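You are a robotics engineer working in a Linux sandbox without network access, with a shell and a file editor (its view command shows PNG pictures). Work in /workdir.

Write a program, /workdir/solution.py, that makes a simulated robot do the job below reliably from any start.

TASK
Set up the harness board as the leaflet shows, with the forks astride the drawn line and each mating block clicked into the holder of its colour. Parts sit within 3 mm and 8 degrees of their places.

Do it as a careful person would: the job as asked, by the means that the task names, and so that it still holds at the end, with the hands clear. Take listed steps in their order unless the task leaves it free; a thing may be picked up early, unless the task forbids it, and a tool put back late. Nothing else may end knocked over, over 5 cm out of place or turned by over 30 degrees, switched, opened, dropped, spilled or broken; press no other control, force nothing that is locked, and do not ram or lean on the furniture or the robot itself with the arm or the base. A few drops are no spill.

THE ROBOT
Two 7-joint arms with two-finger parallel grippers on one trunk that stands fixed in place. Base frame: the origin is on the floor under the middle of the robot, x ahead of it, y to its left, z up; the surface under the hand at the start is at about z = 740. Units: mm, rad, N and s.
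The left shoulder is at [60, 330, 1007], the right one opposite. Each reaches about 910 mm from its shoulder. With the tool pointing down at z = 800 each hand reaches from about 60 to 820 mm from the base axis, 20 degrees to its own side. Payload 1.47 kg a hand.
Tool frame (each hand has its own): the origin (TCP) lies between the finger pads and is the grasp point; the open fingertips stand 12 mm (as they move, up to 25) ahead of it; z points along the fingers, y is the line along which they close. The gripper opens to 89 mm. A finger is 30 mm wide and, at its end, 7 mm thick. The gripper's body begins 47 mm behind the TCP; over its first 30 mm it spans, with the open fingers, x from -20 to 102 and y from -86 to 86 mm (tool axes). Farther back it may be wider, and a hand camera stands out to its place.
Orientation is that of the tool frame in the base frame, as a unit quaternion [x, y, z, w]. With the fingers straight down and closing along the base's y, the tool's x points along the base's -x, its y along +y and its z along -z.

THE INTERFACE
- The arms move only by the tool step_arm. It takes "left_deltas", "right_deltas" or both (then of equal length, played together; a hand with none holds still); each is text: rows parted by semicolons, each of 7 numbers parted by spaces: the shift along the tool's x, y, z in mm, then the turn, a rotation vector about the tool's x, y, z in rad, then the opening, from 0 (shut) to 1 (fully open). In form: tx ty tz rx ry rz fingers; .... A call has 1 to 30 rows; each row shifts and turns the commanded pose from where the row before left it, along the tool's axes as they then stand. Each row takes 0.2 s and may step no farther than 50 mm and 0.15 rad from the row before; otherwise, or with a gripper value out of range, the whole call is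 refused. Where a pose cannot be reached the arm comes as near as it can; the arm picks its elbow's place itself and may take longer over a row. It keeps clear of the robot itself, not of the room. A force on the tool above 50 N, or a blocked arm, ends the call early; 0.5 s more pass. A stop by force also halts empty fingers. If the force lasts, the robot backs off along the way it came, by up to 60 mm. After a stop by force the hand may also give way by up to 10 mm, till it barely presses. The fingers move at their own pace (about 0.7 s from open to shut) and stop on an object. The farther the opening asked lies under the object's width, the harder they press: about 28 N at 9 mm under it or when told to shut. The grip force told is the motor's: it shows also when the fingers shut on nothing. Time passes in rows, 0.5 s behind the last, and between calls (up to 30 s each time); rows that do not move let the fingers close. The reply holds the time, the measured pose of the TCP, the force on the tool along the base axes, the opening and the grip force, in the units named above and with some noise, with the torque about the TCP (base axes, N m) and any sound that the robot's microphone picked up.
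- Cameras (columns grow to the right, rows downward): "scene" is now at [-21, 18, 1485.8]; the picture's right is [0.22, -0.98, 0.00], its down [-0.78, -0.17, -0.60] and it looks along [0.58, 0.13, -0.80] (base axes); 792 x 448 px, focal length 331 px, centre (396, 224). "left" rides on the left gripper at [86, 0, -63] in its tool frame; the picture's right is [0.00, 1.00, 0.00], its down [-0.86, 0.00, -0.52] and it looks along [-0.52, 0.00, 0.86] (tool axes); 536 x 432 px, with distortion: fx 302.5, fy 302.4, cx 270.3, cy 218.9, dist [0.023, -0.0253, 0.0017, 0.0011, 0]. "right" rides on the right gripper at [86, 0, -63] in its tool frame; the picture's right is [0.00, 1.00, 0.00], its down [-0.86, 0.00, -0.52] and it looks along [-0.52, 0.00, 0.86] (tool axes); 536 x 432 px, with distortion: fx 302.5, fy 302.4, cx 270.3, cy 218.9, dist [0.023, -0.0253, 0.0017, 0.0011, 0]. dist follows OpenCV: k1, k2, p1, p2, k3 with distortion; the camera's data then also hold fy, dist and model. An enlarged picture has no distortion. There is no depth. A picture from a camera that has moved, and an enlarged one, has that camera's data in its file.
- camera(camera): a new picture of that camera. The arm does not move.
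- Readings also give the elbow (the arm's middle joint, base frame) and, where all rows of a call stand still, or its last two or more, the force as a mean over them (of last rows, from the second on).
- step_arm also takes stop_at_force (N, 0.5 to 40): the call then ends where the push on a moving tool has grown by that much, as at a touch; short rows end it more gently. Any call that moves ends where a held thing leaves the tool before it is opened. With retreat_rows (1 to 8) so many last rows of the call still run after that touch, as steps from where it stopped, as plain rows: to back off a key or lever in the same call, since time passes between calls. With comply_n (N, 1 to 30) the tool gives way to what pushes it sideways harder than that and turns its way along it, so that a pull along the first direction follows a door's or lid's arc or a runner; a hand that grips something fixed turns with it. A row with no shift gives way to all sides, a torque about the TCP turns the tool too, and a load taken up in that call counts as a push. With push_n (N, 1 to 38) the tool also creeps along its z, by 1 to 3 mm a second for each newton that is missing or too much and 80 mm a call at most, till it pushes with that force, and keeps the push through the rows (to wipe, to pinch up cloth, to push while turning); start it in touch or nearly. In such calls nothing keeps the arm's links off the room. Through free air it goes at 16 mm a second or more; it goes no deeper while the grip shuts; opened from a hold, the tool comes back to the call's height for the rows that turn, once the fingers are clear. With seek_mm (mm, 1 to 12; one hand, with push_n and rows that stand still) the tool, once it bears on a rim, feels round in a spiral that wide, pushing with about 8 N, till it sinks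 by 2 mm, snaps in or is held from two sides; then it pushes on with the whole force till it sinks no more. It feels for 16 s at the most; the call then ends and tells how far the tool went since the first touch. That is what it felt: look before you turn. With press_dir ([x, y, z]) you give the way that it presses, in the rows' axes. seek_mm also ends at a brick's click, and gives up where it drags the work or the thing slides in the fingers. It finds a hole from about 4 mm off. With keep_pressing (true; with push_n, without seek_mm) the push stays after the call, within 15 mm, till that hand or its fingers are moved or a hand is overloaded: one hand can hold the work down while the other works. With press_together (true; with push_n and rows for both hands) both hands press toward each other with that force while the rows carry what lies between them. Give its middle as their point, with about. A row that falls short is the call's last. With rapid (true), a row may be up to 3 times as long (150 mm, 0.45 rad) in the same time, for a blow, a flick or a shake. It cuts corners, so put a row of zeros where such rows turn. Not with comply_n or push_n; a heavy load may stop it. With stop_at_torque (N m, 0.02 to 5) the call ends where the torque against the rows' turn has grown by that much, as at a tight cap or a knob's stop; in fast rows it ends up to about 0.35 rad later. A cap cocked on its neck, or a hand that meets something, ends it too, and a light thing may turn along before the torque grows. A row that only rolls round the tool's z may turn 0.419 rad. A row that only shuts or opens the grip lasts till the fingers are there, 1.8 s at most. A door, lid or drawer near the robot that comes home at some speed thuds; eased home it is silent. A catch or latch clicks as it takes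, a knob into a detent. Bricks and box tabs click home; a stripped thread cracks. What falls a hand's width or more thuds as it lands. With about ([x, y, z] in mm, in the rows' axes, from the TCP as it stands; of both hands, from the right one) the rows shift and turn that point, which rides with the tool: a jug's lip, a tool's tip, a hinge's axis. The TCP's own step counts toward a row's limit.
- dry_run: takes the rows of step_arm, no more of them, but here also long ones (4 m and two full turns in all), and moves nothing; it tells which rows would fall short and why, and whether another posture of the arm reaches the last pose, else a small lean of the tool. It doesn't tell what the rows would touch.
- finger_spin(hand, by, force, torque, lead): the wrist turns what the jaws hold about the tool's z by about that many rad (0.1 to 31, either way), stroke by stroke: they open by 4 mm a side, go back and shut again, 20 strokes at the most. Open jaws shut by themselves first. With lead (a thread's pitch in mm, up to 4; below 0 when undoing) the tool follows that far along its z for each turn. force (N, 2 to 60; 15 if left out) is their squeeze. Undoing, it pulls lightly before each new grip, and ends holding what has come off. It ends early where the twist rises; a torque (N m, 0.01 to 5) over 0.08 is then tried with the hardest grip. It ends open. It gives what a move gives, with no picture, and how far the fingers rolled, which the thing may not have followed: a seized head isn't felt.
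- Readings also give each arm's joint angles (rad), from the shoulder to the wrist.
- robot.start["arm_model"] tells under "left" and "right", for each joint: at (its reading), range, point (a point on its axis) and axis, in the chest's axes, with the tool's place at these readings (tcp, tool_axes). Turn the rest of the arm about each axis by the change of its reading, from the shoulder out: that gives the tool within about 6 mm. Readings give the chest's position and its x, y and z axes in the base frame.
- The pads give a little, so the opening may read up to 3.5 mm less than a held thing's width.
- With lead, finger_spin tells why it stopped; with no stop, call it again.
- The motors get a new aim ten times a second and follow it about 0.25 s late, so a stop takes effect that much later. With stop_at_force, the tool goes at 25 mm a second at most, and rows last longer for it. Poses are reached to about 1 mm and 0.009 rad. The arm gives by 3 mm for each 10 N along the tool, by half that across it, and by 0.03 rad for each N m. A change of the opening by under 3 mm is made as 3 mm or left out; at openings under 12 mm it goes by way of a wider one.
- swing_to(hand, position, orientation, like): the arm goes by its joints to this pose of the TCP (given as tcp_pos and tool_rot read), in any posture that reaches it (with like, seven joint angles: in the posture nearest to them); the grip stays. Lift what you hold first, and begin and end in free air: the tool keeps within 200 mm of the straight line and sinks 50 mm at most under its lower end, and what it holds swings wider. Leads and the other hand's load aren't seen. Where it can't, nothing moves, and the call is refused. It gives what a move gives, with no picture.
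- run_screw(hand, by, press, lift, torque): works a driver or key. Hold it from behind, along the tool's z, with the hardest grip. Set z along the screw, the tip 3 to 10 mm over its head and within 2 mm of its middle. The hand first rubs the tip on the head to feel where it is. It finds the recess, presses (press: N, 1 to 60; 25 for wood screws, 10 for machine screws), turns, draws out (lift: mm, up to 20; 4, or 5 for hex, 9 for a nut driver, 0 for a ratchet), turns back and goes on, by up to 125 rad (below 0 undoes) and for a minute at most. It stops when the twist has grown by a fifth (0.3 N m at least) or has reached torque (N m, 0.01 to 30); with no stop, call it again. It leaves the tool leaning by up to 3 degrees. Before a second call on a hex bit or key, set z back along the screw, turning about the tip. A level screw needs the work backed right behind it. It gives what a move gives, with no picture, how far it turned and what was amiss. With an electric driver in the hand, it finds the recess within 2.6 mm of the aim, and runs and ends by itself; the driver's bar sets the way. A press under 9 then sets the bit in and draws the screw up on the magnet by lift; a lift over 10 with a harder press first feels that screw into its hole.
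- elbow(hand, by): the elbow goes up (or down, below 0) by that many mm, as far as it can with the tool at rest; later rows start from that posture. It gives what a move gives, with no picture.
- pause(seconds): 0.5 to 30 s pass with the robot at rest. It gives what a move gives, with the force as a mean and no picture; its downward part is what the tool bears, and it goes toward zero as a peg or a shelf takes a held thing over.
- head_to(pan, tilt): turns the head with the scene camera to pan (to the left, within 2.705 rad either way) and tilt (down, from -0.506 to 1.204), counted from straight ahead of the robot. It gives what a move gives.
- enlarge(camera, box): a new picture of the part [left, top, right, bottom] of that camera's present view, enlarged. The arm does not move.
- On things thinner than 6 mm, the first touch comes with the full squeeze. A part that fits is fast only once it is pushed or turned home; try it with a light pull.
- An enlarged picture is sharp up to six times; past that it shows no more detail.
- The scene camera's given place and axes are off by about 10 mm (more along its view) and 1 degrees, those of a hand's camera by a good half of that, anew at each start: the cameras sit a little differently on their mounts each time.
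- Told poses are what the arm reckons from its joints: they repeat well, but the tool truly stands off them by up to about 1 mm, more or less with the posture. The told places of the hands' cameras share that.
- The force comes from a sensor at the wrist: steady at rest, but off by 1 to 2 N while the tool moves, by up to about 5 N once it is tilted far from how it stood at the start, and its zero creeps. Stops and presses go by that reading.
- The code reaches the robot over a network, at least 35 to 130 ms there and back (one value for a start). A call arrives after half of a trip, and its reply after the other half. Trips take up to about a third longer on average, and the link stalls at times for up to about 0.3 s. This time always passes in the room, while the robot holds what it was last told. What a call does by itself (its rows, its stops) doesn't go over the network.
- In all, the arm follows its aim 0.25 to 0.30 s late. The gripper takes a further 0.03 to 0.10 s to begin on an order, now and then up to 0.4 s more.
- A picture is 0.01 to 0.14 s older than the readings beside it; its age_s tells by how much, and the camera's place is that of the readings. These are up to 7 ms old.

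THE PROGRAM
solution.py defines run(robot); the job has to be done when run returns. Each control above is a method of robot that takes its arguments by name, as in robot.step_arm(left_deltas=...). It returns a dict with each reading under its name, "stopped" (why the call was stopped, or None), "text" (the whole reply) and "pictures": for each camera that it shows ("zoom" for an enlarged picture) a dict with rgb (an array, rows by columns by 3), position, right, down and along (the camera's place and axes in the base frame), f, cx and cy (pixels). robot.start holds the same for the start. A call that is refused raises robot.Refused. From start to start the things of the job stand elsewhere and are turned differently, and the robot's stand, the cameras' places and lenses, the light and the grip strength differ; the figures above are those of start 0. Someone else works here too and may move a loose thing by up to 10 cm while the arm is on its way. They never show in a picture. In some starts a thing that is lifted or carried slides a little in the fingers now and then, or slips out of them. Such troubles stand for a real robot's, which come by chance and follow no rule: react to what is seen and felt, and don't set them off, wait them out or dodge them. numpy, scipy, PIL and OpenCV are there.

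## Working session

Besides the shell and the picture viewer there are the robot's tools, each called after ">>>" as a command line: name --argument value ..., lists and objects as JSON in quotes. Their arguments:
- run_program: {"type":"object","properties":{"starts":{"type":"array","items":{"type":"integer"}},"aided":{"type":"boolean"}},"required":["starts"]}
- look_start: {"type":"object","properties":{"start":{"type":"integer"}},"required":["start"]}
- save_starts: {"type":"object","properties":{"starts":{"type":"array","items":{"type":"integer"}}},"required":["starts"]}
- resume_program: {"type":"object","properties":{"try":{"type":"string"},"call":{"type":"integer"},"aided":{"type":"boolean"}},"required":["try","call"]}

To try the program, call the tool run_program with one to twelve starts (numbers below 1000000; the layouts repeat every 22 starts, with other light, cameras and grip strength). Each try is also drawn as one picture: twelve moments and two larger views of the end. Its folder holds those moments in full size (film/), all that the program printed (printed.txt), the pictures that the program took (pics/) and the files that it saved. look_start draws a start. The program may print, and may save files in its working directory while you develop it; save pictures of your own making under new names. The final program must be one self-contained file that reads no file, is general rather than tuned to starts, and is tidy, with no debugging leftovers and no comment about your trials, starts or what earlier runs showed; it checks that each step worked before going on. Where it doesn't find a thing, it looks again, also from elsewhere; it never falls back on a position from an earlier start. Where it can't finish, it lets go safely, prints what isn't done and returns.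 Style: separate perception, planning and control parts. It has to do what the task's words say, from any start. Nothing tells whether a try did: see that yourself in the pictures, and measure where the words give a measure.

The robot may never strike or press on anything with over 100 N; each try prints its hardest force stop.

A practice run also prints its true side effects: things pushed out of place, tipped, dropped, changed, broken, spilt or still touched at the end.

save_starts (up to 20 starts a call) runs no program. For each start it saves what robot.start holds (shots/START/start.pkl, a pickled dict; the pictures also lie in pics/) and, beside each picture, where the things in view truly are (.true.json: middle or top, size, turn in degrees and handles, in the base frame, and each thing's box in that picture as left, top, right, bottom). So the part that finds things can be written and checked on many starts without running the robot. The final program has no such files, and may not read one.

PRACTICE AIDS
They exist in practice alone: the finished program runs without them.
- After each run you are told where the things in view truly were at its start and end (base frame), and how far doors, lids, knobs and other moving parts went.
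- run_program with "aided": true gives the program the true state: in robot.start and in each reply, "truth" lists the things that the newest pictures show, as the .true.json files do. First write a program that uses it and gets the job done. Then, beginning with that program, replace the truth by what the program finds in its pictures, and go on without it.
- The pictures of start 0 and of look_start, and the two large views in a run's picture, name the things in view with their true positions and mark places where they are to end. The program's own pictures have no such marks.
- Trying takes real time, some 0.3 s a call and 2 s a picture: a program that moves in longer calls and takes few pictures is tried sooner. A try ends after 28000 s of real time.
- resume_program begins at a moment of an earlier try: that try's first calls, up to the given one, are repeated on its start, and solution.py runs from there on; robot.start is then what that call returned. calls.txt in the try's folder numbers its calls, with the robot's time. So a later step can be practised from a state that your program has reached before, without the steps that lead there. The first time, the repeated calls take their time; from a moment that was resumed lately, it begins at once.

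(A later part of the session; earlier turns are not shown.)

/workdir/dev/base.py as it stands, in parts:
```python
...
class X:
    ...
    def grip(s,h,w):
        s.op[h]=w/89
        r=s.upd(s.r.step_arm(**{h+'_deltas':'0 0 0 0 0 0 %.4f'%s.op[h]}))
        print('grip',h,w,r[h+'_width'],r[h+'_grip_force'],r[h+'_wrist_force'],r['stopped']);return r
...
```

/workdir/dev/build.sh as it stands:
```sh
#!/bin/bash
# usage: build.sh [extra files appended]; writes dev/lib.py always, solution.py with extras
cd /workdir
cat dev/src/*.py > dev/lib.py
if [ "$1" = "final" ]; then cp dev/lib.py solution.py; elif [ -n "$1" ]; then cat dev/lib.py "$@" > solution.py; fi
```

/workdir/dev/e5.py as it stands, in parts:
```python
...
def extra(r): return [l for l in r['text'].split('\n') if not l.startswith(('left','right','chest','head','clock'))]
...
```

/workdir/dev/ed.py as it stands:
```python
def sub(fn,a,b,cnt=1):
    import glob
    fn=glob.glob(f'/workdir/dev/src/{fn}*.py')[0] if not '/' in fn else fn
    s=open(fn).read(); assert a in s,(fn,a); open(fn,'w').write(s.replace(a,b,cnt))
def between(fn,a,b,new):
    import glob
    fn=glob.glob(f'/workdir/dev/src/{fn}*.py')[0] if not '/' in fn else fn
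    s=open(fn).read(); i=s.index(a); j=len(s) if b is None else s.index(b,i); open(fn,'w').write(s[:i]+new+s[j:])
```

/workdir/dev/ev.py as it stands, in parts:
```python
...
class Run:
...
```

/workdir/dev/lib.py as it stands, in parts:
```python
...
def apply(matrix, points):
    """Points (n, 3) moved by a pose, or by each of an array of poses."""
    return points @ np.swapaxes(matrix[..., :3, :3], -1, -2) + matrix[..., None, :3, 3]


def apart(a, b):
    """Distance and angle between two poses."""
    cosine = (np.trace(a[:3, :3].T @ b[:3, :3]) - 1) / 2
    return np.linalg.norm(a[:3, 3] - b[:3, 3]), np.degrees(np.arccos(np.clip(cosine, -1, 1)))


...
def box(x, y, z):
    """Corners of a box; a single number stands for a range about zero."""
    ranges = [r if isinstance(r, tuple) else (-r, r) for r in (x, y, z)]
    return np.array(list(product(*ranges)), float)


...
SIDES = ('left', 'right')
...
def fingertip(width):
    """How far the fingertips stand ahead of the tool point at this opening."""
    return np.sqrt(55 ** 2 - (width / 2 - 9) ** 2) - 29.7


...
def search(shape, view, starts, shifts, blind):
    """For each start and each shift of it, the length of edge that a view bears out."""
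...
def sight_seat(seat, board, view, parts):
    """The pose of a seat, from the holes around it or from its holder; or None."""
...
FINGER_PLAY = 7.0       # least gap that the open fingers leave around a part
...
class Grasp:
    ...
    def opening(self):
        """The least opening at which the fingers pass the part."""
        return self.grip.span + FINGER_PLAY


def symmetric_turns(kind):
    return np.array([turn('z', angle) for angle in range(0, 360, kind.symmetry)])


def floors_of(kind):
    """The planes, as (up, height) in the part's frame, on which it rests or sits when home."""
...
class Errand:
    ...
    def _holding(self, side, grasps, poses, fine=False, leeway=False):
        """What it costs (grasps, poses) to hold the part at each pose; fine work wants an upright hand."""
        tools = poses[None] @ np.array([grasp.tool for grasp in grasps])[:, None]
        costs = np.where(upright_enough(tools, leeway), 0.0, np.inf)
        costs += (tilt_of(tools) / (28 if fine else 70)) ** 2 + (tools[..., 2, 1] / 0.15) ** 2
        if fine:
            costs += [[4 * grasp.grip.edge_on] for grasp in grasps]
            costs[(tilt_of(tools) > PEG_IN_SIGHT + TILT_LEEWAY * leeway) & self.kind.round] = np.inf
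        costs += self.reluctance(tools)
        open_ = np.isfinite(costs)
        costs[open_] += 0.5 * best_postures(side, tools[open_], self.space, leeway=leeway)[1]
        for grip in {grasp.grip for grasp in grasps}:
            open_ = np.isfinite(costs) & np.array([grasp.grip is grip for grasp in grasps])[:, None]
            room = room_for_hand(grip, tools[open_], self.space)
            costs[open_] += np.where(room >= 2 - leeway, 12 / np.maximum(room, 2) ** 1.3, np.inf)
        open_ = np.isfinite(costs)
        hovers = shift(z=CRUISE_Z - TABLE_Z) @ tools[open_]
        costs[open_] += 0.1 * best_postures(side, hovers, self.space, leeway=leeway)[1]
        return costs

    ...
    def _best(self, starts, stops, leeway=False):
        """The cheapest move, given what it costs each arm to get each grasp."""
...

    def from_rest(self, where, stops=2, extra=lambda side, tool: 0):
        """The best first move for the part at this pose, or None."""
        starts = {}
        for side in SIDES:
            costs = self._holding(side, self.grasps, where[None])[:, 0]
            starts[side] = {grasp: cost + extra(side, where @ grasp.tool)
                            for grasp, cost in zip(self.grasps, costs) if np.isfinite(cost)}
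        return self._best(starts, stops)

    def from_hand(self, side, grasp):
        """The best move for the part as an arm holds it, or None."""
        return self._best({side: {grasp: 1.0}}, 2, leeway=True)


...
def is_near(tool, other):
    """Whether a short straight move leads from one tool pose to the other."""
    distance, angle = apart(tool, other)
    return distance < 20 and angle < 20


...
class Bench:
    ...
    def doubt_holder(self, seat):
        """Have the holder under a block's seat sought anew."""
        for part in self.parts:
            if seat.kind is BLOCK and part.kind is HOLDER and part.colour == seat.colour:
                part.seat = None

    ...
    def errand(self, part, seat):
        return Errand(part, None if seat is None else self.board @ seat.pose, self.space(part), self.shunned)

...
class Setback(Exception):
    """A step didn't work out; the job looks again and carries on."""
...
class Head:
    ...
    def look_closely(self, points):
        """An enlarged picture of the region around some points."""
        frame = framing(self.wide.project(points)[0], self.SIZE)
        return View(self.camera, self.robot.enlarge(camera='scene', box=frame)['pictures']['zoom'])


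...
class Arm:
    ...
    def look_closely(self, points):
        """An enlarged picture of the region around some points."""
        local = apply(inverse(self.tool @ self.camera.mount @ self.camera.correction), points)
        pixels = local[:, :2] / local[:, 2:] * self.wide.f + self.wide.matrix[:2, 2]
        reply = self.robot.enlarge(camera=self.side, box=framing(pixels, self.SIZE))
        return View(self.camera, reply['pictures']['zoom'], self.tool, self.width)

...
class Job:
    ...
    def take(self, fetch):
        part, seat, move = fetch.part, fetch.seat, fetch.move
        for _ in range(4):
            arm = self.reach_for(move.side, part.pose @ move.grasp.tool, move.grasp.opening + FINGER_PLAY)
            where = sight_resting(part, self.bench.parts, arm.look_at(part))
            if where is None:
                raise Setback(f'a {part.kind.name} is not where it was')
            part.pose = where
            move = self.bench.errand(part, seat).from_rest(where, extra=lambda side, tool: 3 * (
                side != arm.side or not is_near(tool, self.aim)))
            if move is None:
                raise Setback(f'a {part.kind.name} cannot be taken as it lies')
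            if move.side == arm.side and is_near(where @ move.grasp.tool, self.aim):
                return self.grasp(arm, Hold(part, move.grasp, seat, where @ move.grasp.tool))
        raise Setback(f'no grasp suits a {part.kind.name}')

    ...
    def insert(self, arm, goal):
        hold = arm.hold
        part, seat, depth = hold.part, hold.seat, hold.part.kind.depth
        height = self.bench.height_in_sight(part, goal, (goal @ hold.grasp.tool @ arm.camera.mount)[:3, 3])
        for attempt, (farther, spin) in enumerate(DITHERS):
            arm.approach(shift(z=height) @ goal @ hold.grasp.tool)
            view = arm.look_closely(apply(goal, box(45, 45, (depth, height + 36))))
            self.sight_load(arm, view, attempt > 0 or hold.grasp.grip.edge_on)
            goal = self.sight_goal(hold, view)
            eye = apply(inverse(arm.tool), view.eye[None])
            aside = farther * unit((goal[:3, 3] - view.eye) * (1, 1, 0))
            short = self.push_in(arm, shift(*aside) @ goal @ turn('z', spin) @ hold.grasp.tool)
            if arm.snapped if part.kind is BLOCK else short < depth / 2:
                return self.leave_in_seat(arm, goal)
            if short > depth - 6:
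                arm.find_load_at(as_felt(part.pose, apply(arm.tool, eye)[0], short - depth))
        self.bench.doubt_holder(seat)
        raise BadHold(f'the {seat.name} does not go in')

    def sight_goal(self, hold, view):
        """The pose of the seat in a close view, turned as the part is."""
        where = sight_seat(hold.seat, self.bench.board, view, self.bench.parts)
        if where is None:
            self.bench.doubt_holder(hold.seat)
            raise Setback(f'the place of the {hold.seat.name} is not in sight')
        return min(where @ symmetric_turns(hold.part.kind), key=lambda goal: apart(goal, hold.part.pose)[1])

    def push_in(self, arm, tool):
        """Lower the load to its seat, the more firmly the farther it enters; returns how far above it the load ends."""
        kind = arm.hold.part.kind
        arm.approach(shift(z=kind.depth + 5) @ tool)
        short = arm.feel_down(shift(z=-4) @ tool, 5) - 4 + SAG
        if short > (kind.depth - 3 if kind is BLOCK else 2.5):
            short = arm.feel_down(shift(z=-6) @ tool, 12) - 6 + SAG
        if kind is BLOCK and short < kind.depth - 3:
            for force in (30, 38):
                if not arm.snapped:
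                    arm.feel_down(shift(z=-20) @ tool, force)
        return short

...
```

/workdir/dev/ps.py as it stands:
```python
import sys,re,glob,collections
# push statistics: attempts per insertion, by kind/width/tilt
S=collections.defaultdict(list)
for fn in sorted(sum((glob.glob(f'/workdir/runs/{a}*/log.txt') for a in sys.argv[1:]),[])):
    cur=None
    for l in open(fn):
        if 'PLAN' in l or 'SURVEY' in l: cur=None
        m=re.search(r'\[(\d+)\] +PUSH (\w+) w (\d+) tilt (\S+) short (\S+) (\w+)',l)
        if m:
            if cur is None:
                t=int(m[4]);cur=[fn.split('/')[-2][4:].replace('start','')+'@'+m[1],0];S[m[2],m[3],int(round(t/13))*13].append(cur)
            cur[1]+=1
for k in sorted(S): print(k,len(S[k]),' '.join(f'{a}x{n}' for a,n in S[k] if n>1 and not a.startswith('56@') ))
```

```bash
cd /workdir/dev; export OMP_NUM_THREADS=1 OPENBLAS_NUM_THREADS=1; python - <<'E'
import glob,re,collections
st=collections.defaultdict(list)
for f in sorted(glob.glob('/workdir/runs/02[0346]_*/log.txt')):
    L=open(f).read().split('\n');cur=[]
    for l in L:
        if 'feel' in l: cur.append(l.split()[2])
        elif 'PUSH block' in l:
            m=re.search(r'w (\d+) tilt (-?\d+) short (\S+) (\w+)',l);t=int(round(int(m[2])/13))*13
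            st[int(m[1]),t].append(('S' if m[4]=='True' else 'x' if float(m[3])<8 else 'm')+('38' if '38' in cur else ''));cur=[]
        elif 'PLAN' in l or 'held' in l: cur=[]
for k in sorted(st): print(k,' '.join(st[k]))
E
python ps.py 024; python - <<'E'
from ev import *
R=Run('024_start55')
for i in range(574,586):
    n,kw,r=R.L[i]
    if n=='step_arm': print(i,kw.get('stop_at_force'),r['right_tcp_pos'],r['right_wrist_force'],r['right_wrist_torque'],r['right_width'],[(x['centre'],x['yaw'],x['tilt']) for x in r['truth'] if 'green' in x['name']])
E
```

```text
(18, -13) S S
(18, 0) m m m m m m m
(18, 13) S
(18, 52) S S
(28, -39) x38 x38 m m m x38 m m
(28, -26) S S S S S S S S S S S S S S S S S S S m m m m m S S S S S S m m m m m m m m S S S S S S S S S S S S S S S S S S
(28, -13) m m m m m m m m m m m m
(28, 0) S S S S S S m m m m m m m m m m m m m S S S S S S S S S S S S
(28, 13) m x38
('block', '18', 13) 1 
('block', '18', 52) 1 
('block', '28', -39) 1 55@578x8
('block', '28', -26) 17 
('block', '28', 0) 10 
('fork', '26', -39) 1 
('fork', '26', -26) 5 
('fork', '26', -13) 5 
('fork', '26', 0) 34 
('fork', '26', 13) 4 
('fork', '26', 26) 1 
('holder', '26', 26) 2 
('holder', '56', -39) 1 
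('holder', '56', -13) 5 
('holder', '56', 0) 21 
('holder', '56', 13) 1 
('post', '20', -26) 4 
('post', '20', -13) 12 
('post', '20', 0) 23 
575 6 [494.2, -141.8, 814.3] [-0.6, 0.0, -0.5] [0.03, -0.08, -0.07] 28.0 [([493.0, -119.0, 761.0], 3.0, 0), ([493.0, -120.0, 796.0], -177.0, 1)]
576 5 [494.4, -142.3, 800.9] [-0.3, 0.4, 0.0] [0.04, -0.02, -0.01] 28.0 [([493.0, -120.0, 761.0], 3.0, 1), ([493.0, -120.0, 782.0], -177.0, 1)]
577 30 [494.7, -142.1, 800.8] [-1.1, -0.2, 0.9] [0.07, -0.04, -0.03] 28.0 [([493.0, -119.0, 761.0], 3.0, 0), ([493.0, -120.0, 782.0], -177.0, 1)]
578 38 [494.7, -142.0, 800.8] [-1.9, -0.4, 1.0] [0.08, -0.07, -0.04] 28.0 [([493.0, -119.0, 761.0], 3.0, 0), ([493.0, -120.0, 782.0], -177.0, 1)]
579 6 [494.6, -142.4, 817.5] [-0.2, -0.1, -0.8] [0.07, -0.02, -0.03] 28.0 [([493.0, -119.0, 761.0], 3.0, 0), ([493.0, -120.0, 799.0], -177.0, 0)]
581 6 [494.4, -141.8, 814.1] [-0.3, -0.2, -0.5] [0.06, -0.04, -0.04] 28.0 [([493.0, -119.0, 761.0], 3.0, 0), ([493.0, -119.0, 796.0], -177.0, 1)]
582 5 [494.7, -141.8, 800.7] [-0.6, 0.1, 0.0] [0.03, -0.05, -0.04] 28.0 [([493.0, -119.0, 761.0], 3.0, 0), ([493.0, -120.0, 782.0], -177.0, 1)]
583 30 [494.7, -141.7, 800.6] [-1.2, -0.5, 3.2] [0.05, -0.04, -0.04] 28.0 [([493.0, -119.0, 761.0], 3.0, 0), ([493.0, -119.0, 782.0], -177.0, 1)]
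584 38 [494.7, -141.6, 800.6] [-1.5, -0.4, 3.0] [0.07, 0.01, 0.01] 28.0 [([493.0, -119.0, 761.0], 3.0, 0), ([493.0, -119.0, 782.0], -177.0, 1)]
585 6 [493.6, -142.2, 818.0] [-0.6, 0.0, -0.9] [0.07, -0.06, -0.07] 28.0 [([492.0, -119.0, 761.0], 3.0, 0), ([492.0, -120.0, 800.0], -177.0, 1)]
```

```bash
cd /workdir/dev; export OMP_NUM_THREADS=1 OPENBLAS_NUM_THREADS=1; python - <<'E'
from ed import *
sub('44','''        return self.grip.span + FINGER_PLAY

''','''        return self.grip.span + FINGER_PLAY

    @property
    def lowest(self):
        """How near the fingertips come to the part's lower end."""
        return apply(self.tool, box(16, 0, (fingertip(self.grip.width),) * 2))[:, 2].min()

''')
sub('44',"""            costs += [[4 * grasp.grip.edge_on] for grasp in grasps]
""","""            costs += [[4 * grasp.grip.edge_on if grasp.lowest > self.kind.depth + 1 else np.inf] for grasp in grasps]
""")
between('44',"    def from_rest","    def from_hand",'''    def from_rest(self, where, stops=2, extra=lambda side, tool: 0, leeway=False):
        """The best first move for the part at this pose, or None."""
        starts = {}
        for side in SIDES:
            costs = self._holding(side, self.grasps, where[None], leeway=leeway)[:, 0]
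            starts[side] = {grasp: cost + extra(side, where @ grasp.tool)
                            for grasp, cost in zip(self.grasps, costs) if np.isfinite(cost)}
        return self._best(starts, stops)

    def from_above(self, where, side, tool):
        """The best first move for a part that is seen anew, with a hand about to take it at a tool pose; or None."""
        def change(other_side, other_tool):
            return 3 * (other_side != side or not is_near(other_tool, tool))

        return self.from_rest(where, extra=change) or self.from_rest(where, extra=change, leeway=True)

''')
sub('70',"""            move = self.bench.errand(part, seat).from_rest(where, extra=lambda side, tool: 3 * (
                side != arm.side or not is_near(tool, self.aim)))
""","""            move = self.bench.errand(part, seat).from_above(where, arm.side, self.aim)
""")
E
./build.sh; python ev.py 2 1 024_start78 406p 470p; cat src/28_closeup.py
```

```text
# ======================================================================
# Perception: close looks before a part is taken or put in
# ======================================================================

PEG = Shape([peg()], spacing=0.4)


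def is_gone(part, view):
    """Whether a view shows the bare ground where a part should be."""
    if np.linalg.norm(view.eye - part.middle) > 420 or not view.contains(view.project(part.corners)[0]).all():
        return False
    inside = view.silhouette(part.kind.shape.pieces, part.pose)
    ground = np.isin(view.labels[inside], (TABLE,) if part.seat is None else (TABLE, WOOD))
    return (ground & (view.evidence(part.colour, inside) < -0.5)).mean() > 0.7


def wood_is_gone(view, board, racks):
    """Whether a view shows the table where the board or a rack should be."""
    tops = ~grown(~(racks | footprint(apply(board, BOARD.corners))), 8)
    places = MAP.place(*np.nonzero(tops))
    pixels, depth = view.project(np.c_[places, np.full(len(places), WOOD_TOP)])
    return ((view.labels_at(pixels) == TABLE) & (depth > 40) & (depth < 350)).sum() * MAP.cell ** 2 > 700


def hidden_by(parts, view):
    """The pixels in which these parts stand."""
    hidden = np.zeros(view.labels.shape, bool)
    for part in parts:
        if view.project(part.corners)[1].min() > 20:
            hidden |= view.silhouette(part.kind.shape.pieces, part.pose, 1.5)
    return hidden


def in_front_of(part, parts, view):
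    """The pixels in which other parts stand nearer to the camera than this one."""
    distance = np.linalg.norm(part.middle - view.eye)
    return hidden_by([other for other in parts if np.linalg.norm(other.middle - view.eye) < distance], view)


def with_peg_seen(post, view):
    """A round post's pose, spun about its axis as the square peg under it shows."""
    blind = view.silhouette(post.kind.shape.pieces[1:], post.pose, 0.3)
    fits = [fit_shape(PEG, post.colour, [view], post.pose @ turn('z', spin), (0.3, 0.3, 0.5, 0.1, 0.1, 15),
                      post.pose, reach=1.2, noise=0.1, blind=blind) for spin in range(0, 90, 15)]
    best = inverse(post.pose) @ max(fits, key=lambda fit: fit.closeness(0.2)).pose
    return post.pose @ turn('z', (np.degrees(np.arctan2(best[1, 0], best[0, 0])) + 45) % 90 - 45)


def edge_strengths(view, scale, blind):
    """For each of eight directions, how clearly each pixel lies on an edge across it: from -0.3 to 0.7."""
    slopes = [cv2.Sobel(view.image, cv2.CV_32F, *order, ksize=3) / 4 for order in ((1, 0), (0, 1))]
    brightness = np.linalg.norm(view.image, axis=2) + 25
    size = 2 * int(0.3 * scale) + 1
    hidden = (view.labels == HAND) | (blind is not None and blind)
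    strengths = []
    for angle in np.arange(8) * np.pi / 8:
        across, lengthwise = (np.linalg.norm(float(np.cos(a)) * slopes[0] + float(np.sin(a)) * slopes[1], axis=2)
                              for a in (angle, angle + np.pi / 2))
        strength = np.clip(((across - lengthwise) / brightness - 0.03) / 0.12, 0, 1)
        strength = cv2.blur(cv2.dilate(strength, np.ones((size, size))), (size, size)) - 0.3
        strengths.append(np.where(hidden, 0, strength))
    return np.array(strengths)


def search(shape, view, starts, shifts, blind):
    """For each start and each shift of it, the length of edge that a view bears out."""
    strengths = edge_strengths(view, view.f / np.linalg.norm(view.eye - starts[0][:3, 3]), blind)
    into_view = inverse(view.pose)
    scores = []
    for start in starts:
        index, _, normals, _, _ = visible_edges(shape, view, start)
        directions = np.rint(np.arctan2(normals[:, 1], normals[:, 0]) / (np.pi / 8)).astype(int) % 8
        local = apply(into_view @ start, shape.points[index]) + (shifts @ into_view[:3, :3].T)[:, None]
        pixels = local[..., :2] / local[..., 2:] * view.f + view.matrix[:2, 2]
        column, row = np.moveaxis(np.clip(np.rint(pixels), 0, np.array(view.labels.shape[::-1]) - 1).astype(int), -1, 0)
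        scores.append(strengths[directions, row, column] @ shape.lengths[index])
    return np.array(scores)


def sight(part, view, frame, turns, shifts, doubt, blind=None):
    """A part's pose in a close view, or None if it isn't there.

    It is sought at all pairs of the turns and shifts given in a frame, and then fitted.
    """
    shape = part.kind.shape
    starts = np.array([frame @ twist((0, 0, 0, *angles)) @ inverse(frame) @ part.pose for angles in turns])
    moves = shifts @ frame[:3, :3].T
    scores = search(shape, view, starts, moves, blind)
    unlikely = 0.012 * (np.linalg.norm(shifts, axis=1) + np.minimum(np.linalg.norm(turns, axis=1), 20)[:, None] / 2)
    scores = scores / max(scores.max(), 1) - unlikely
    fits = []
    for index in np.argsort(-scores.max(1))[:4]:
        best = scores[index].argmax()
        fit = fit_shape(shape, None, [view], shift(*moves[best]) @ starts[index], doubt, frame, 1.2, blind=blind)
        fits.append((fit.closeness(0.3) - unlikely[index, best], fit))
    fit = max(fits, key=lambda entry: entry[0])[1]
    sight.fit = fit
    return fit.pose if fit.support > part.kind.support and fit.seen > 60 else None


def lattice(*ranges):
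    """All triples from three ranges, each given as (greatest, step) or as a list of values."""
    return np.array(list(product(*(np.arange(-r[0], r[0] + 0.01, r[1]) if isinstance(r, tuple) else r for r in ranges))))


def sight_resting(part, parts, view):
    """The pose of a part that rests near where it is thought to be, or None."""
    lying = abs(part.pose[2, 2]) < 0.5
    yaws = [0] if part.kind.round and not lying else np.add.outer([0, 90, 180, -90][:1 + 3 * lying], np.arange(-12, 13, 3))
    return sight(part, view, shift(*part.middle), lattice([0], [0], np.ravel(yaws)), lattice((6, 0.75), (6, 0.75), [0]),
                 (2, 2, 0.8, 1, 1, 3), in_front_of(part, parts, view))


def sight_held(part, grip, view):
    """The pose of a part in the fingers, where it may have slid or swung; or None."""
    pads = view.tool @ shift(z=fingertip(view.width) - 12)
    if part.kind.round:
        pads[:3, 3] = (part.pose @ grip.frame)[:3, 3]
    rolls = (12, 3) if part.kind.round else [0]
    where = sight(part, view, pads, lattice(rolls, (21, 1.5), [0]), lattice((7, 0.7), (0.7, 0.7), (9, 1)),
                  (1.5, 0.7, 1.5, 3 if part.kind.round else 0.7, 2, 0.7))
    if where is None:
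        return None
    if grip.edge_on and apart(where, part.pose)[1] < 5:
        return pose(part.pose[:3, :3], where[:3, 3])
    return with_peg_seen(replace(part, pose=where), view) if part.kind.round else where


def as_far_as(known, seen, eye):
    """A pose seen from an eye, moved along the line of sight to the distance of a known one."""
    line = unit(seen[:3, 3] - eye)
    return shift(*line * (line @ (known - seen)[:3, 3])) @ seen


def as_felt(seen, eye, lower):
    """A pose seen from an eye, moved along the line of sight because its tip was felt to be lower."""
    line = unit(seen[:3, 3] - eye)
    return shift(*line * lower * -line[2] / (line[2] ** 2 + 0.12)) @ seen


def is_home(part, parts, view):
    """Whether a part stands where it is thought to be, with its pegs in the board."""
    pieces = part.kind.shape.pieces
    sunk = view.silhouette(pieces, part.pose, 4) & ~view.silhouette(
        [piece for piece in pieces if piece[:, 2].max() > part.kind.depth + 1], part.pose, 1.5)
    where = sight(part, view, shift(*part.middle), lattice([0], [0], [0]), lattice((3, 0.75), (3, 0.75), [0]),
                  (1.5, 1.5, 1.5, 3, 3, 3), sunk | in_front_of(part, parts, view))
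    return (where is not None and np.linalg.norm(replace(part, pose=where).middle - part.middle) < 3.5
            and where[2, 2] > np.cos(np.radians(8)))


def sight_seat(seat, board, view, parts):
    """The pose of a seat, from the holes around it or from its holder; or None."""
    where = board @ seat.pose
    mouth = where @ shift(z=seat.kind.depth)
    if seat.kind is BLOCK:
        shape, colour, start = HOLDER.shape, seat.colour, mouth @ shift(z=-30)
        parts = [part for part in parts if part.kind is not HOLDER]
    else:
        shape, colour, start = BOARD, WOOD, board
    fit = fit_shape(shape, colour, [view], start, (3, 3, 2, 0.3, 0.3, 1.5), mouth, 4.0,
                    blind=hidden_by(parts, view))
    return fit.pose @ inverse(start) @ where if fit.support > 0.4 and fit.seen > 30 else None
```

View /workdir/dev/a.png

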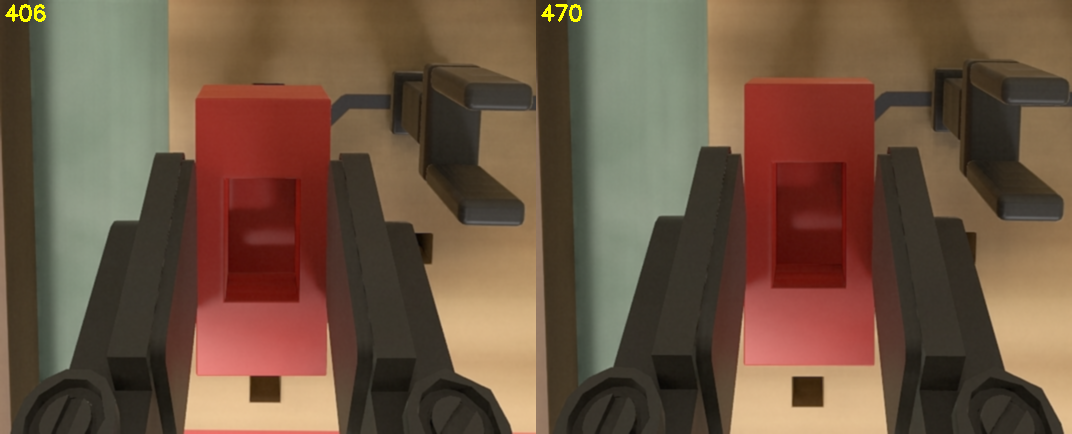

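```bash
cd /workdir/dev; export OMP_NUM_THREADS=1 OPENBLAS_NUM_THREADS=1; python - <<'E'
from ed import *
between('70',"    def sight_goal","    def push_in",'''    def sight_goal(self, arm, goal, view):
        """The pose of the seat, turned as the load is, from a close view or else from a wider one."""
        part, seat = arm.hold.part, arm.hold.seat
        where = sight_seat(seat, self.bench.board, view, self.bench.parts)
        if where is None:
            where = sight_seat(seat, self.bench.board, arm.look_closely(apply(goal, box(85, 85, 0))), self.bench.parts)
        if where is None:
            self.bench.doubt_holder(seat)
            raise Setback(f'the place of the {seat.name} is not in sight')
        return min(where @ symmetric_turns(part.kind), key=lambda turned: apart(turned, part.pose)[1])

''')
sub('70',"goal = self.sight_goal(hold, view)","goal = self.sight_goal(arm, goal, view)")
E
./build.sh dev/rec.py; time python t13.py | cut -c1-200; cat src/20_vision.py src/22_board.py
```

```text
22 30s 17: pL-39>-39(5) hR26~26(5) bR-26~64(6) bR64>-26(7) bR64>-26(5)
23 35s 18: fL26>26(3) fR-3~-3(8) fL67>-26(4) hR26>26(3) bR51~-39(6) bR64>-26(4) bR51~-39(7)
24 16s 16: bR64>-26(6) bL64>-26(4) bR51~-39(6)
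25 22s 19: hR-26~-26(8) hR64>-26(4) hR64~-26(6) bL-26~64(6) bR-39~51(6) bR-13~-13(8) bL64>-26(4)
26 18s 18: pL-26>-26(3) bR51~-39(6) bR-26~64(6) bR51~-39(6)
27 14s 16: hR-26~-26(5) hR26>26(3) bR64>-26(5) bL13~13(9) bR64>-26(4)
28 15s 18: pL-26>-26(3) fL-26>-26(2) fL-13>-13(7) hR-26>-26(4) bR51~-39(7) bL26~26(10) bL64>-26(4) bR26~26(8) bL64>-26(4)
29 18s 18: bR-26~64(6) bR51~-39(7) bL51~-39(7)
30 33s 20: pL0~0(8) pR64>-26(4) fR39>39(5) fL-1~-1(15) fL63>-13(7) bR51~-39(6) bR-13~-13(9) bL64>-26(4) bR-26~64(6)
31 14s 17: bR64>-26(5) bR26~26(9) bL64>-26(4) bR-26~64(6)
32 12s 17: hR39>39(6) bR51~-39(6) bR64>-26(4) bR-26~64(6)
33 19s 19: fL-39~-39(11) bL51~-39(7) bR0~0(8) bR64>-26(4) bR51~-39(6)
34 17s 17: fL26>26(3) fL13>13(6) bR-26~64(6) bR0~0(8) bL64>-26(4) bL64>-26(5)
35 19s 19: fL10~10(9) fL67>-26(4) bR-0~0(10) bR64~-26(6) bL64>-26(6) bR-26~64(6)
36 17s 16: bR64>-26(6) bR64>-26(4) bR51~-39(6)
37 16s 18: bL13~13(8) bR64>-26(4) bR-26~64(6) bR26~26(9) bL64>-26(4)
38 10s 18: hR-39>-39(5) bR51~-39(6) bR51~-39(6) bR-26~64(6)
39 26s 19: pL-26>-26(3) pL-26>-26(3) pL13~13(14) pR64>-26(4) fL-26>-26(2) fL39>39(8) hR-26>-26(4) hR0~0(4) bL-26~64(7) bR64>-26(4) bR51~-39(6)
40 13s 19: pL-26>-26(3) pL13~13(12) pL64>-26(4) fL3~3(8) fL67>-26(4) hR26>26(5) bL-26~64(7) bR64>-26(4) bR51~-39(6)
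41 10s 18: bR-26~64(6) bR-26~64(6) bR51~-39(6)
42 10s 17: bL51~-39(6) bR51~-39(6) bL64>-26(5)
43 17s 17: bR64>-26(4) bR-26~64(6) bL13~13(9) bL64>-26(4)


# ======================================================================
# Perception: pictures, colour classes and model fitting
# ======================================================================

@dataclass(eq=False)
class Camera:
    """One camera: its mount on the tool, that mount's error and the table's colour in it."""
    name: str
    mount: np.ndarray = None
    correction: np.ndarray = field(default_factory=lambda: np.eye(4))
    table_colour: np.ndarray = None


def commonest_green(log_colours):
    """The most frequent greenish colour, which is that of the table."""
    tints = log_colours[:, ::2] - log_colours[:, 1:2]
    greenish = (tints.mean(1) < -0.1) & (log_colours[:, 1] > 4)
    counts, reds, blues = np.histogram2d(*tints[greenish].T, bins=50, range=[(-1.2, 0.3)] * 2)
    red, blue = np.unravel_index(cv2.blur(counts, (3, 3)).argmax(), counts.shape)
    alike = greenish & (np.abs(tints - (reds[red], blues[blue])) < 0.08).all(1)
    return np.median(log_colours[alike], axis=0)


class View:
    """One picture, free of distortion, with its pixels sorted into colour classes."""

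    def __init__(self, camera, picture, tool=None, width=None, load=()):
        self.camera, self.tool, self.width, self.load = camera, tool, width, load
        f, cx, cy = picture['f'], picture['cx'], picture['cy']
        self.f = f
        self.matrix = np.array([[f, 0, cx - 0.5], [0, f, cy - 0.5], [0, 0, 1]])
        axes = np.array([picture['right'], picture['down'], picture['along']]).T
        self.told = pose(Rotation.from_matrix(axes).as_matrix(), picture['position'])
        if tool is not None:
            if camera.mount is None:
                camera.mount = inverse(tool) @ self.told
            self.told = tool @ camera.mount
        rgb = np.ascontiguousarray(picture['rgb'])
        seen = np.full(rgb.shape[:2], 255, np.uint8)
        if 'dist' in picture:
            rgb, seen = (cv2.undistort(image, self.matrix, np.array(picture['dist'], float))
                         for image in (rgb, seen))
        self.image = cv2.GaussianBlur(rgb.astype(np.float32), (0, 0), 0.8)
        self.classes = np.where(seen == 255, self._classify(), np.uint8(UNSEEN))
        self.labels = self.classes
        self.mark_fingers()

    @property
    def pose(self):
        return self.told @ self.camera.correction

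    @property
    def eye(self):
        return self.pose[:3, 3]

    def _classify(self):
        log = np.log(self.image + 4)
        if self.camera.table_colour is None:
            self.camera.table_colour = commonest_green(log.reshape(-1, 3))
        log = log - self.camera.table_colour
        red, blue = log[..., 0] - log[..., 1], log[..., 2] - log[..., 1]
        table_tint = (red > -0.28) & (red < 0.09) & (np.abs(blue) < 0.16)
        wood_tint = (red > 0.27) & (red < 0.85) & (blue < 0.02) & (blue > -0.62)
        ground = np.r_[log[..., 1][table_tint], log[..., 1][wood_tint] - 0.1, 0]
        light = self.light = log[..., 1] - np.clip(np.percentile(ground, 65), -0.5, 0.5)
        classes = [
            (RED, (red > 0.85) & (blue > -0.4 * red + 0.1)),
            (GREEN, (red < -0.28) & (blue < 0.05) | (red < -0.15) & (blue < -0.08)),
            (BLUE, (blue > 0.45) & (red < 0.1)),
            (YELLOW, (blue < -0.62) & (red > 0.1) & (red < 0.6) & (light > -1.4)),
            (DARK, (light < -1.0) & (red < 0.5)),
            (TABLE, table_tint),
            (DARK, (light < -0.55) & (red < 0.45) & (blue > -0.08)),
            (WOOD, (red > 0.27) & (blue < 0.02)),
            (PALE, light > -0.1)]
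        return np.select([mask for _, mask in classes], [label for label, _ in classes], OTHER).astype(np.uint8)

    def mark_fingers(self):
        """Label the pixels of the hand's own fingers and of its load."""
        if self.tool is None:
            return
        fingers = self.silhouette(finger_pieces(self.width), self.tool, 1.2)
        coloured = (self.classes >= RED) & (self.classes <= YELLOW)
        hand = (fingers & ~coloured) | self.silhouette(self.load, self.tool, 2.5)
        self.labels = np.where(hand, np.uint8(HAND), self.classes)

    def evidence(self, colour, window=np.s_[:]):
        """For each pixel, how much it speaks for (up to 1) or against a thing of this colour."""
        weights = np.zeros(HAND + 1, np.float32)
        weights[[TABLE, WOOD, PALE, colour]] = -1, -0.7, -0.7, 1
        labels = self.labels[window]
        if colour != DARK:
            return weights[labels]
        blurred = np.clip((-0.42 - self.light[window]) / 0.25, -1, 0.6).astype(np.float32)
        return np.where(labels == TABLE, blurred, weights[labels])

    def project(self, points, where=np.eye(4)):
        """Pixels and depths of points given in the frame of pose where."""
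        local = apply(inverse(self.pose) @ where, points)
        depth = np.maximum(local[:, 2], 1.0)
        return local[:, :2] / depth[:, None] * self.f + self.matrix[:2, 2], depth

    def contains(self, pixels, margin=0):
        height, width = self.labels.shape
        return ((pixels >= margin) & (pixels <= (width - 1 - margin, height - 1 - margin))).all(-1)

    def labels_at(self, pixels):
        inside = self.contains(pixels)
        column, row = np.moveaxis(np.rint(pixels * inside[..., None]).astype(int), -1, 0)
        return np.where(inside, self.labels[row, column], UNSEEN)

    def silhouette(self, pieces, where, margin=0.0):
        pieces = [piece + margin * np.sign(piece - piece.mean(0)) for piece in pieces]
        return fill_hulls(self.labels.shape, [self.project(piece, where)[0] for piece in pieces]) > 0

    def on_plane(self, image, grid, z):
        """An image of this view laid onto a level plane, as the cells of a grid."""
        plane = np.array([[0, grid.cell, grid.origin[0]], [grid.cell, 0, grid.origin[1]],
                          [0, 0, z], [0, 0, 1]])
        homography = self.matrix @ (inverse(self.pose) @ plane)[:3]
        blend = cv2.INTER_NEAREST if image.dtype == np.uint8 else cv2.INTER_LINEAR
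        flat = cv2.warpPerspective(image, homography, grid.size[::-1],
                                   flags=blend | cv2.WARP_INVERSE_MAP)
        rows, columns = np.ogrid[:grid.size[0], :grid.size[1]]
        flat[homography[2, 0] * columns + homography[2, 1] * rows + homography[2, 2] <= 0] = 0
        return flat


class Grid:
    """Square cells over a level area; rows run along x and columns along y."""

    def __init__(self, low, high, cell):
        self.origin, self.cell = np.array(low, float), cell
        self.size = tuple(int(n) + 1 for n in (np.array(high) - low) / cell)

    def pixels(self, points):
        return (points[..., :2] - self.origin)[..., ::-1] / self.cell

    def place(self, row, column):
        return self.origin + self.cell * np.stack([row, column], -1)

    def index(self, points):
        cells = np.rint((points[..., :2] - self.origin) / self.cell).astype(np.int32)
        return np.clip(cells[..., 0], 0, self.size[0] - 1), np.clip(cells[..., 1], 0, self.size[1] - 1)


def fill_hulls(size, point_sets):
    mask = np.zeros(size, np.uint8)
    for pixels in point_sets:
        corners = np.rint(np.clip(pixels, -4000, 4000) * 16).astype(np.int32)
        cv2.fillConvexPoly(mask, cv2.convexHull(corners), 1, shift=4)
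    return mask


@dataclass
class Edges:
    """Model edge points and where a view shows them, measured across each edge."""
    view: View
    points: np.ndarray
    normals: np.ndarray
    found: np.ndarray       # pixel position along the normal
    scale: np.ndarray       # pixels per mm
    lengths: np.ndarray
    outline: np.ndarray     # which of them lie against the background
    expected: float         # length of outline that the view should show

    def misses(self, where):
        """How far, in mm, the shown edges lie from the model's at this pose."""
        pixels, _ = self.view.project(self.points, where)
        return (self.found - (pixels * self.normals).sum(1)) / self.scale

    def near(self, where, limit):
        good = np.abs(self.misses(where)) < limit
        return Edges(self.view, self.points[good], self.normals[good], self.found[good],
                     self.scale[good], self.lengths[good], self.outline[good], self.expected)


def visible_edges(shape, view, where, blind=None):
    """Which edge points of a shape a view should show, their pixels, normals and pixels per mm.

    Also tells which of them lie against the background.
    """
    eye = apply(inverse(where), view.eye[None])[0]
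    sight = eye - shape.points
    front_a, front_b = (shape.face_a * sight).sum(1) > 0, (shape.face_b * sight).sum(1) > 0
    chosen = (front_a != front_b) | (front_a & front_b & (shape.sharp | shape.rim))
    pixels, depth = view.project(shape.points, where)
    chosen &= view.contains(pixels, 3) & (np.abs((shape.tangents * unit(sight)).sum(1)) < 0.97)
    if shape is BOARD:
        chosen &= shape.rim
    index = np.flatnonzero(chosen)
    points, sight = shape.points[index], sight[index]
    across = unit(np.cross(shape.tangents[index], sight))
    across *= np.sign((across * shape.outward[index]).sum(1, keepdims=True))
    hit = shape.first_hit(eye, points + 0.3 * across)
    keep = (hit > 1 - 1.0 / depth[index]) | shape.rim[index]
    if blind is not None:
        column, row = np.rint(pixels[index]).astype(int).T
        keep &= ~blind[row, column]
    keep &= view.labels_at(pixels[index]) != UNSEEN
    index, points, across = index[keep], points[keep], across[keep]
    pixels = pixels[index]
    tangents = unit(view.project(points + 0.1 * shape.tangents[index], where)[0] - pixels)
    normals = np.c_[-tangents[:, 1], tangents[:, 0]]
    outside = view.project(points + 0.1 * across, where)[0] - pixels
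    normals *= np.sign((normals * outside).sum(1, keepdims=True))
    return index, pixels, normals, view.f / depth[index], np.isinf(hit[keep]) & ~shape.rim[index]


def find_edges(shape, colour, view, where, reach, blind=None):
    """Search the picture for the visible edges of a shape, up to reach mm to either side.

    With a colour, the outline of that colour counts; without one, any edge does.
    """
    visible = visible_edges(shape, view, where, blind)
    index, pixels, normals, scale, outline = (each[view.labels_at(visible[1]) != HAND] for each in visible)
    rim, lengths = shape.rim[index], shape.lengths[index]
    offsets, good = strongest_steps(view, colour, pixels, normals, np.maximum(reach * scale, 2.5), outline, rim)
    counted = rim if shape is BOARD else outline | (colour is None)
    return Edges(view, shape.points[index][good], normals[good], ((pixels * normals).sum(1) + offsets)[good],
                 scale[good], lengths[good], counted[good], lengths[counted].sum())


# For each colour, the mix of log red, green and blue that sets it off from its surroundings.
TRAITS = {RED: (1, -1, 0), GREEN: (-0.8, 1, -0.2), BLUE: (-0.5, -0.5, 1), YELLOW: (0.3, 0.7, -1),
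          DARK: (-0.3, -0.4, -0.3), WOOD: (1, -1, 0)}


def strongest_steps(view, colour, pixels, normals, reach, outline, rim):
    """Offset of the likeliest step in the picture along each normal, and whether there is one."""
    if not len(pixels):
        return np.zeros(0), np.zeros(0, bool)
    half = 12
    step = reach / half
    offsets = np.arange(-half - 1, half + 2) * step[:, None]
    line = pixels[:, None] + offsets[..., None] * normals[:, None]
    gap = np.maximum(step, 1.0)[:, None, None] * normals[:, None]
    inner, outer = (cv2.remap(view.image, spot.astype(np.float32), None, cv2.INTER_LINEAR,
                              borderMode=cv2.BORDER_REPLICATE) for spot in (line - gap, line + gap))
    change = np.linalg.norm(outer - inner, axis=2)
    contrast = change / (np.linalg.norm(outer + inner, axis=2) / 2 + 25)
    if colour is None:
        plausible = 1 / (contrast + 0.2)
    else:
        margin = (np.maximum(step, 1.0) + 1.5)[:, None, None] * normals[:, None]
        within, beyond = view.labels_at(line - margin), view.labels_at(line + margin)
        fading = np.log((inner + 4) / (outer + 4)) @ TRAITS[colour] > 0.1
        starts, goes_on = within == colour, beyond == colour
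        on_outline = np.select([starts & ~goes_on, fading, starts & (colour != DARK)], [1, 0.4, 0.25], 0)
        plausible = np.select([rim[:, None], outline[:, None]],
                              [goes_on & (outer.sum(2) > inner.sum(2)), on_outline * (beyond != UNSEEN)],
                              starts & goes_on)
    peak = (change[:, 1:-1] >= change[:, :-2]) & (change[:, 1:-1] >= change[:, 2:])
    score = (contrast * plausible)[:, 1:-1] * peak
    score *= (contrast[:, 1:-1] > 0.06) * np.exp(-0.7 * np.linspace(-1, 1, 2 * half + 1) ** 2)
    rows, best = np.arange(len(pixels)), score.argmax(1) + 1
    before, top, after = (change[rows, best + k] for k in (-1, 0, 1))
    fine = 0.5 * (before - after) / np.minimum(before - 2 * top + after, -1e-6)
    return offsets[rows, best] + np.clip(fine, -0.5, 0.5) * step, score.max(1) > 0


@dataclass
class Fit:
    pose: np.ndarray
    support: float      # share of the expected outline that the pictures bear out
    seen: float         # length of that outline
    edges: list

    def closeness(self, tolerance):
        """Like support, but with edges counting the less the farther off they lie."""
        borne = sum(e.lengths @ (e.outline * np.exp(-0.5 * (e.misses(self.pose) / tolerance) ** 2)) for e in self.edges)
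        return borne / max(self.seen, 1e-6)


def fit_shape(shape, colour, views, start, doubt, frame=None, reach=3.0, noise=0.15, blind=None):
    """Move a shape until its edges lie on those in the views.

    Doubt holds the standard deviations of the start, as three shifts and three
    turns in the given frame (by default level, at the shape's middle).
    """
    if frame is None:
        frame = shift(*apply(start, shape.middle[None])[0])
    doubt = np.array(doubt, float)
    into, local = frame, inverse(frame) @ start
    motion = np.zeros(6)
    final = max(0.6, 2.5 * noise)
    for span in np.r_[np.geomspace(max(reach, final), final, 5), final]:
        where = into @ twist(motion) @ local
        edges = [find_edges(shape, colour, view, where, span, blind) for view in views]
        sigma = np.concatenate([np.hypot(noise, 0.4 / e.scale) for e in edges])
        weight = np.concatenate([e.lengths * np.where(e.outline, 1, 0.4) for e in edges]) / 5 / sigma ** 2
        misses = stacked_misses(edges, where)
        slopes = np.array([(misses - stacked_misses(edges, into @ twist(motion + d) @ local)) / 0.01
                           for d in 0.01 * np.eye(6)]).T
        step = np.zeros(6)
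        for tolerance in (1.0, 0.5, 0.3, 0.2):
            left = (misses - slopes @ step) / np.maximum(span * tolerance, sigma)
            weighted = slopes.T * (weight / (1 + left ** 2) ** 2)
            step = np.linalg.solve(weighted @ slopes + np.diag(doubt ** -2),
                                   weighted @ misses - motion / doubt ** 2)
        motion += step
    where = into @ twist(motion) @ local
    borne = sum(e.lengths[e.outline & (np.abs(e.misses(where)) < np.maximum(final, 1.5 / e.scale))].sum()
                for e in edges)
    seen = sum(e.expected for e in edges)
    return Fit(where, borne / max(seen, 1e-6), seen, edges)


def stacked_misses(edges, where):
    return np.concatenate([e.misses(where) for e in edges])


# ======================================================================
# Perception: the board, and the cameras' calibration on it
# ======================================================================

BENCH = ((150, -760), (1060, 760))
MAP = Grid(*BENCH, 2.0)


def board_template(yaw, cell):
    """The board from above: wood against table around it, and the stripe."""
    grid = Grid((-200, -200), (200, 200), cell)
    x, y = BOARD_HALF

    def area(half_x, span_y):
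        corners = apply(turn('z', yaw), box(half_x, span_y, 0))
        return fill_hulls(grid.size, [grid.pixels(corners)]).astype(np.float32)

    stripe = area(x, (-y, STRIPE_WIDTH - y))
    return 2 * area(x, y) - area(x + 14, y + 14), 10 * stripe


def match_board(view, near=None):
    """Rough pose of the board from its outline and stripe, and how well it matches (up to 1)."""
    cell = 3.0
    if near is None:
        grid, yaws = Grid(*BENCH, cell), np.arange(0, 360, 3)
    else:
        grid = Grid(near[:2, 3] - 275, near[:2, 3] + 275, cell)
        yaws = np.degrees(np.arctan2(near[1, 0], near[0, 0])) + np.arange(-5, 6)
    labels = view.on_plane(view.labels, grid, BOARD_Z)
    wood = np.isin(labels, (WOOD, RED, GREEN, BLUE, YELLOW, DARK)).astype(np.float32) - (labels == TABLE)
    red = cv2.dilate((labels == RED).astype(np.float32), np.ones((3, 3)))
    best = (-np.inf, None)
    for yaw in yaws:
        body, stripe = board_template(yaw, cell)
        score = (cv2.matchTemplate(wood, body, cv2.TM_CCORR) + cv2.matchTemplate(red, stripe, cv2.TM_CCORR))
        row, column = np.unravel_index(score.argmax(), score.shape)
        share = score.max() / (np.abs(body).sum() + stripe.sum())
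        if share > best[0]:
            best = (share, shift(*(grid.place(row, column) + 200), BOARD_Z) @ turn('z', yaw))
    return best[1], best[0]


def sight_rims(view, near, reach):
    """The rims of the board's holes in a view and the board's pose that they give, or None."""
    doubt = (10, 10, 12, 2, 2, 3)
    fit = fit_shape(BOARD, WOOD, [view], near, doubt, reach=reach, noise=0.3)
    fit = fit_shape(BOARD, WOOD, [view], fit.pose, doubt, reach=2, noise=0.3)
    if fit.support < 0.45 or fit.seen < 200:
        return None
    return fit.edges[0].near(fit.pose, 0.8), fit.pose


def level(board):
    return shift(*board[:2, 3], BOARD_Z) @ turn('z', np.degrees(np.arctan2(board[1, 0], board[0, 0])))


def calibrate(rims, board, cameras):
    """Find the board's pose, and these cameras' mounting errors, that explain the rims seen."""
    doubt = np.r_[30, 30, 0.3, 0.1, 0.1, 5, (7, 7, 10, 0.7, 0.7, 0.7) * len(cameras)]

    def residuals(values):
        for camera, error in zip(cameras, values[6:].reshape(-1, 6)):
            camera.correction = twist(error)
        where = board @ twist(values[:6])
        return np.concatenate([edges.misses(where) / 4 for edges in rims] + [values / doubt])

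    values = least_squares(residuals, np.zeros(len(doubt)), x_scale=doubt).x
    residuals(values)
    return level(board @ twist(values[:6]))


def consensus(rims, board, cameras):
    """Calibrate on the views that agree with each other; None if too few of them do."""
    rims = list(rims)
    while len(rims) >= 2 and all(sum(each.view.camera is camera for each in rims) >= 2 for camera in cameras):
        agreed = calibrate(rims, board, cameras)
        misses = [np.abs(each.misses(agreed)).mean() for each in rims]
        if max(misses) < 2:
            return agreed
        del rims[np.argmax(misses)]
    return None


def locate_board(views, near, cameras=()):
    """The board's pose, or None if the views don't agree on it. The cameras named are calibrated on it."""
    for camera in cameras:
        camera.correction = np.eye(4)
    matches = [(view, *match_board(view, near)) for view in views]
    sightings = [(share, *sighting) for view, rough, share in matches
                 if share > 0.45 and (sighting := sight_rims(view, rough, 9))]
    scatter = 55 if cameras else 22
    groups = [[other for other in sightings if apart(other[2], where)[0] < scatter] for _, _, where in sightings]
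    group = max(groups, key=lambda group: sum(share ** 3 for share, _, _ in group), default=None)
    board = group and consensus([rims for _, rims, _ in group], level(group[0][2]), cameras)
    if board is None:
        return None
    sightings = filter(None, (sight_rims(view, board, 7) for view in views))
    board = consensus([rims for rims, where in sightings if apart(where, board)[0] < 12], board, cameras)
    for view in views:
        view.mark_fingers()
    return board
real	3m25.375s
user	6m27.733s
sys	0m1.575s
```

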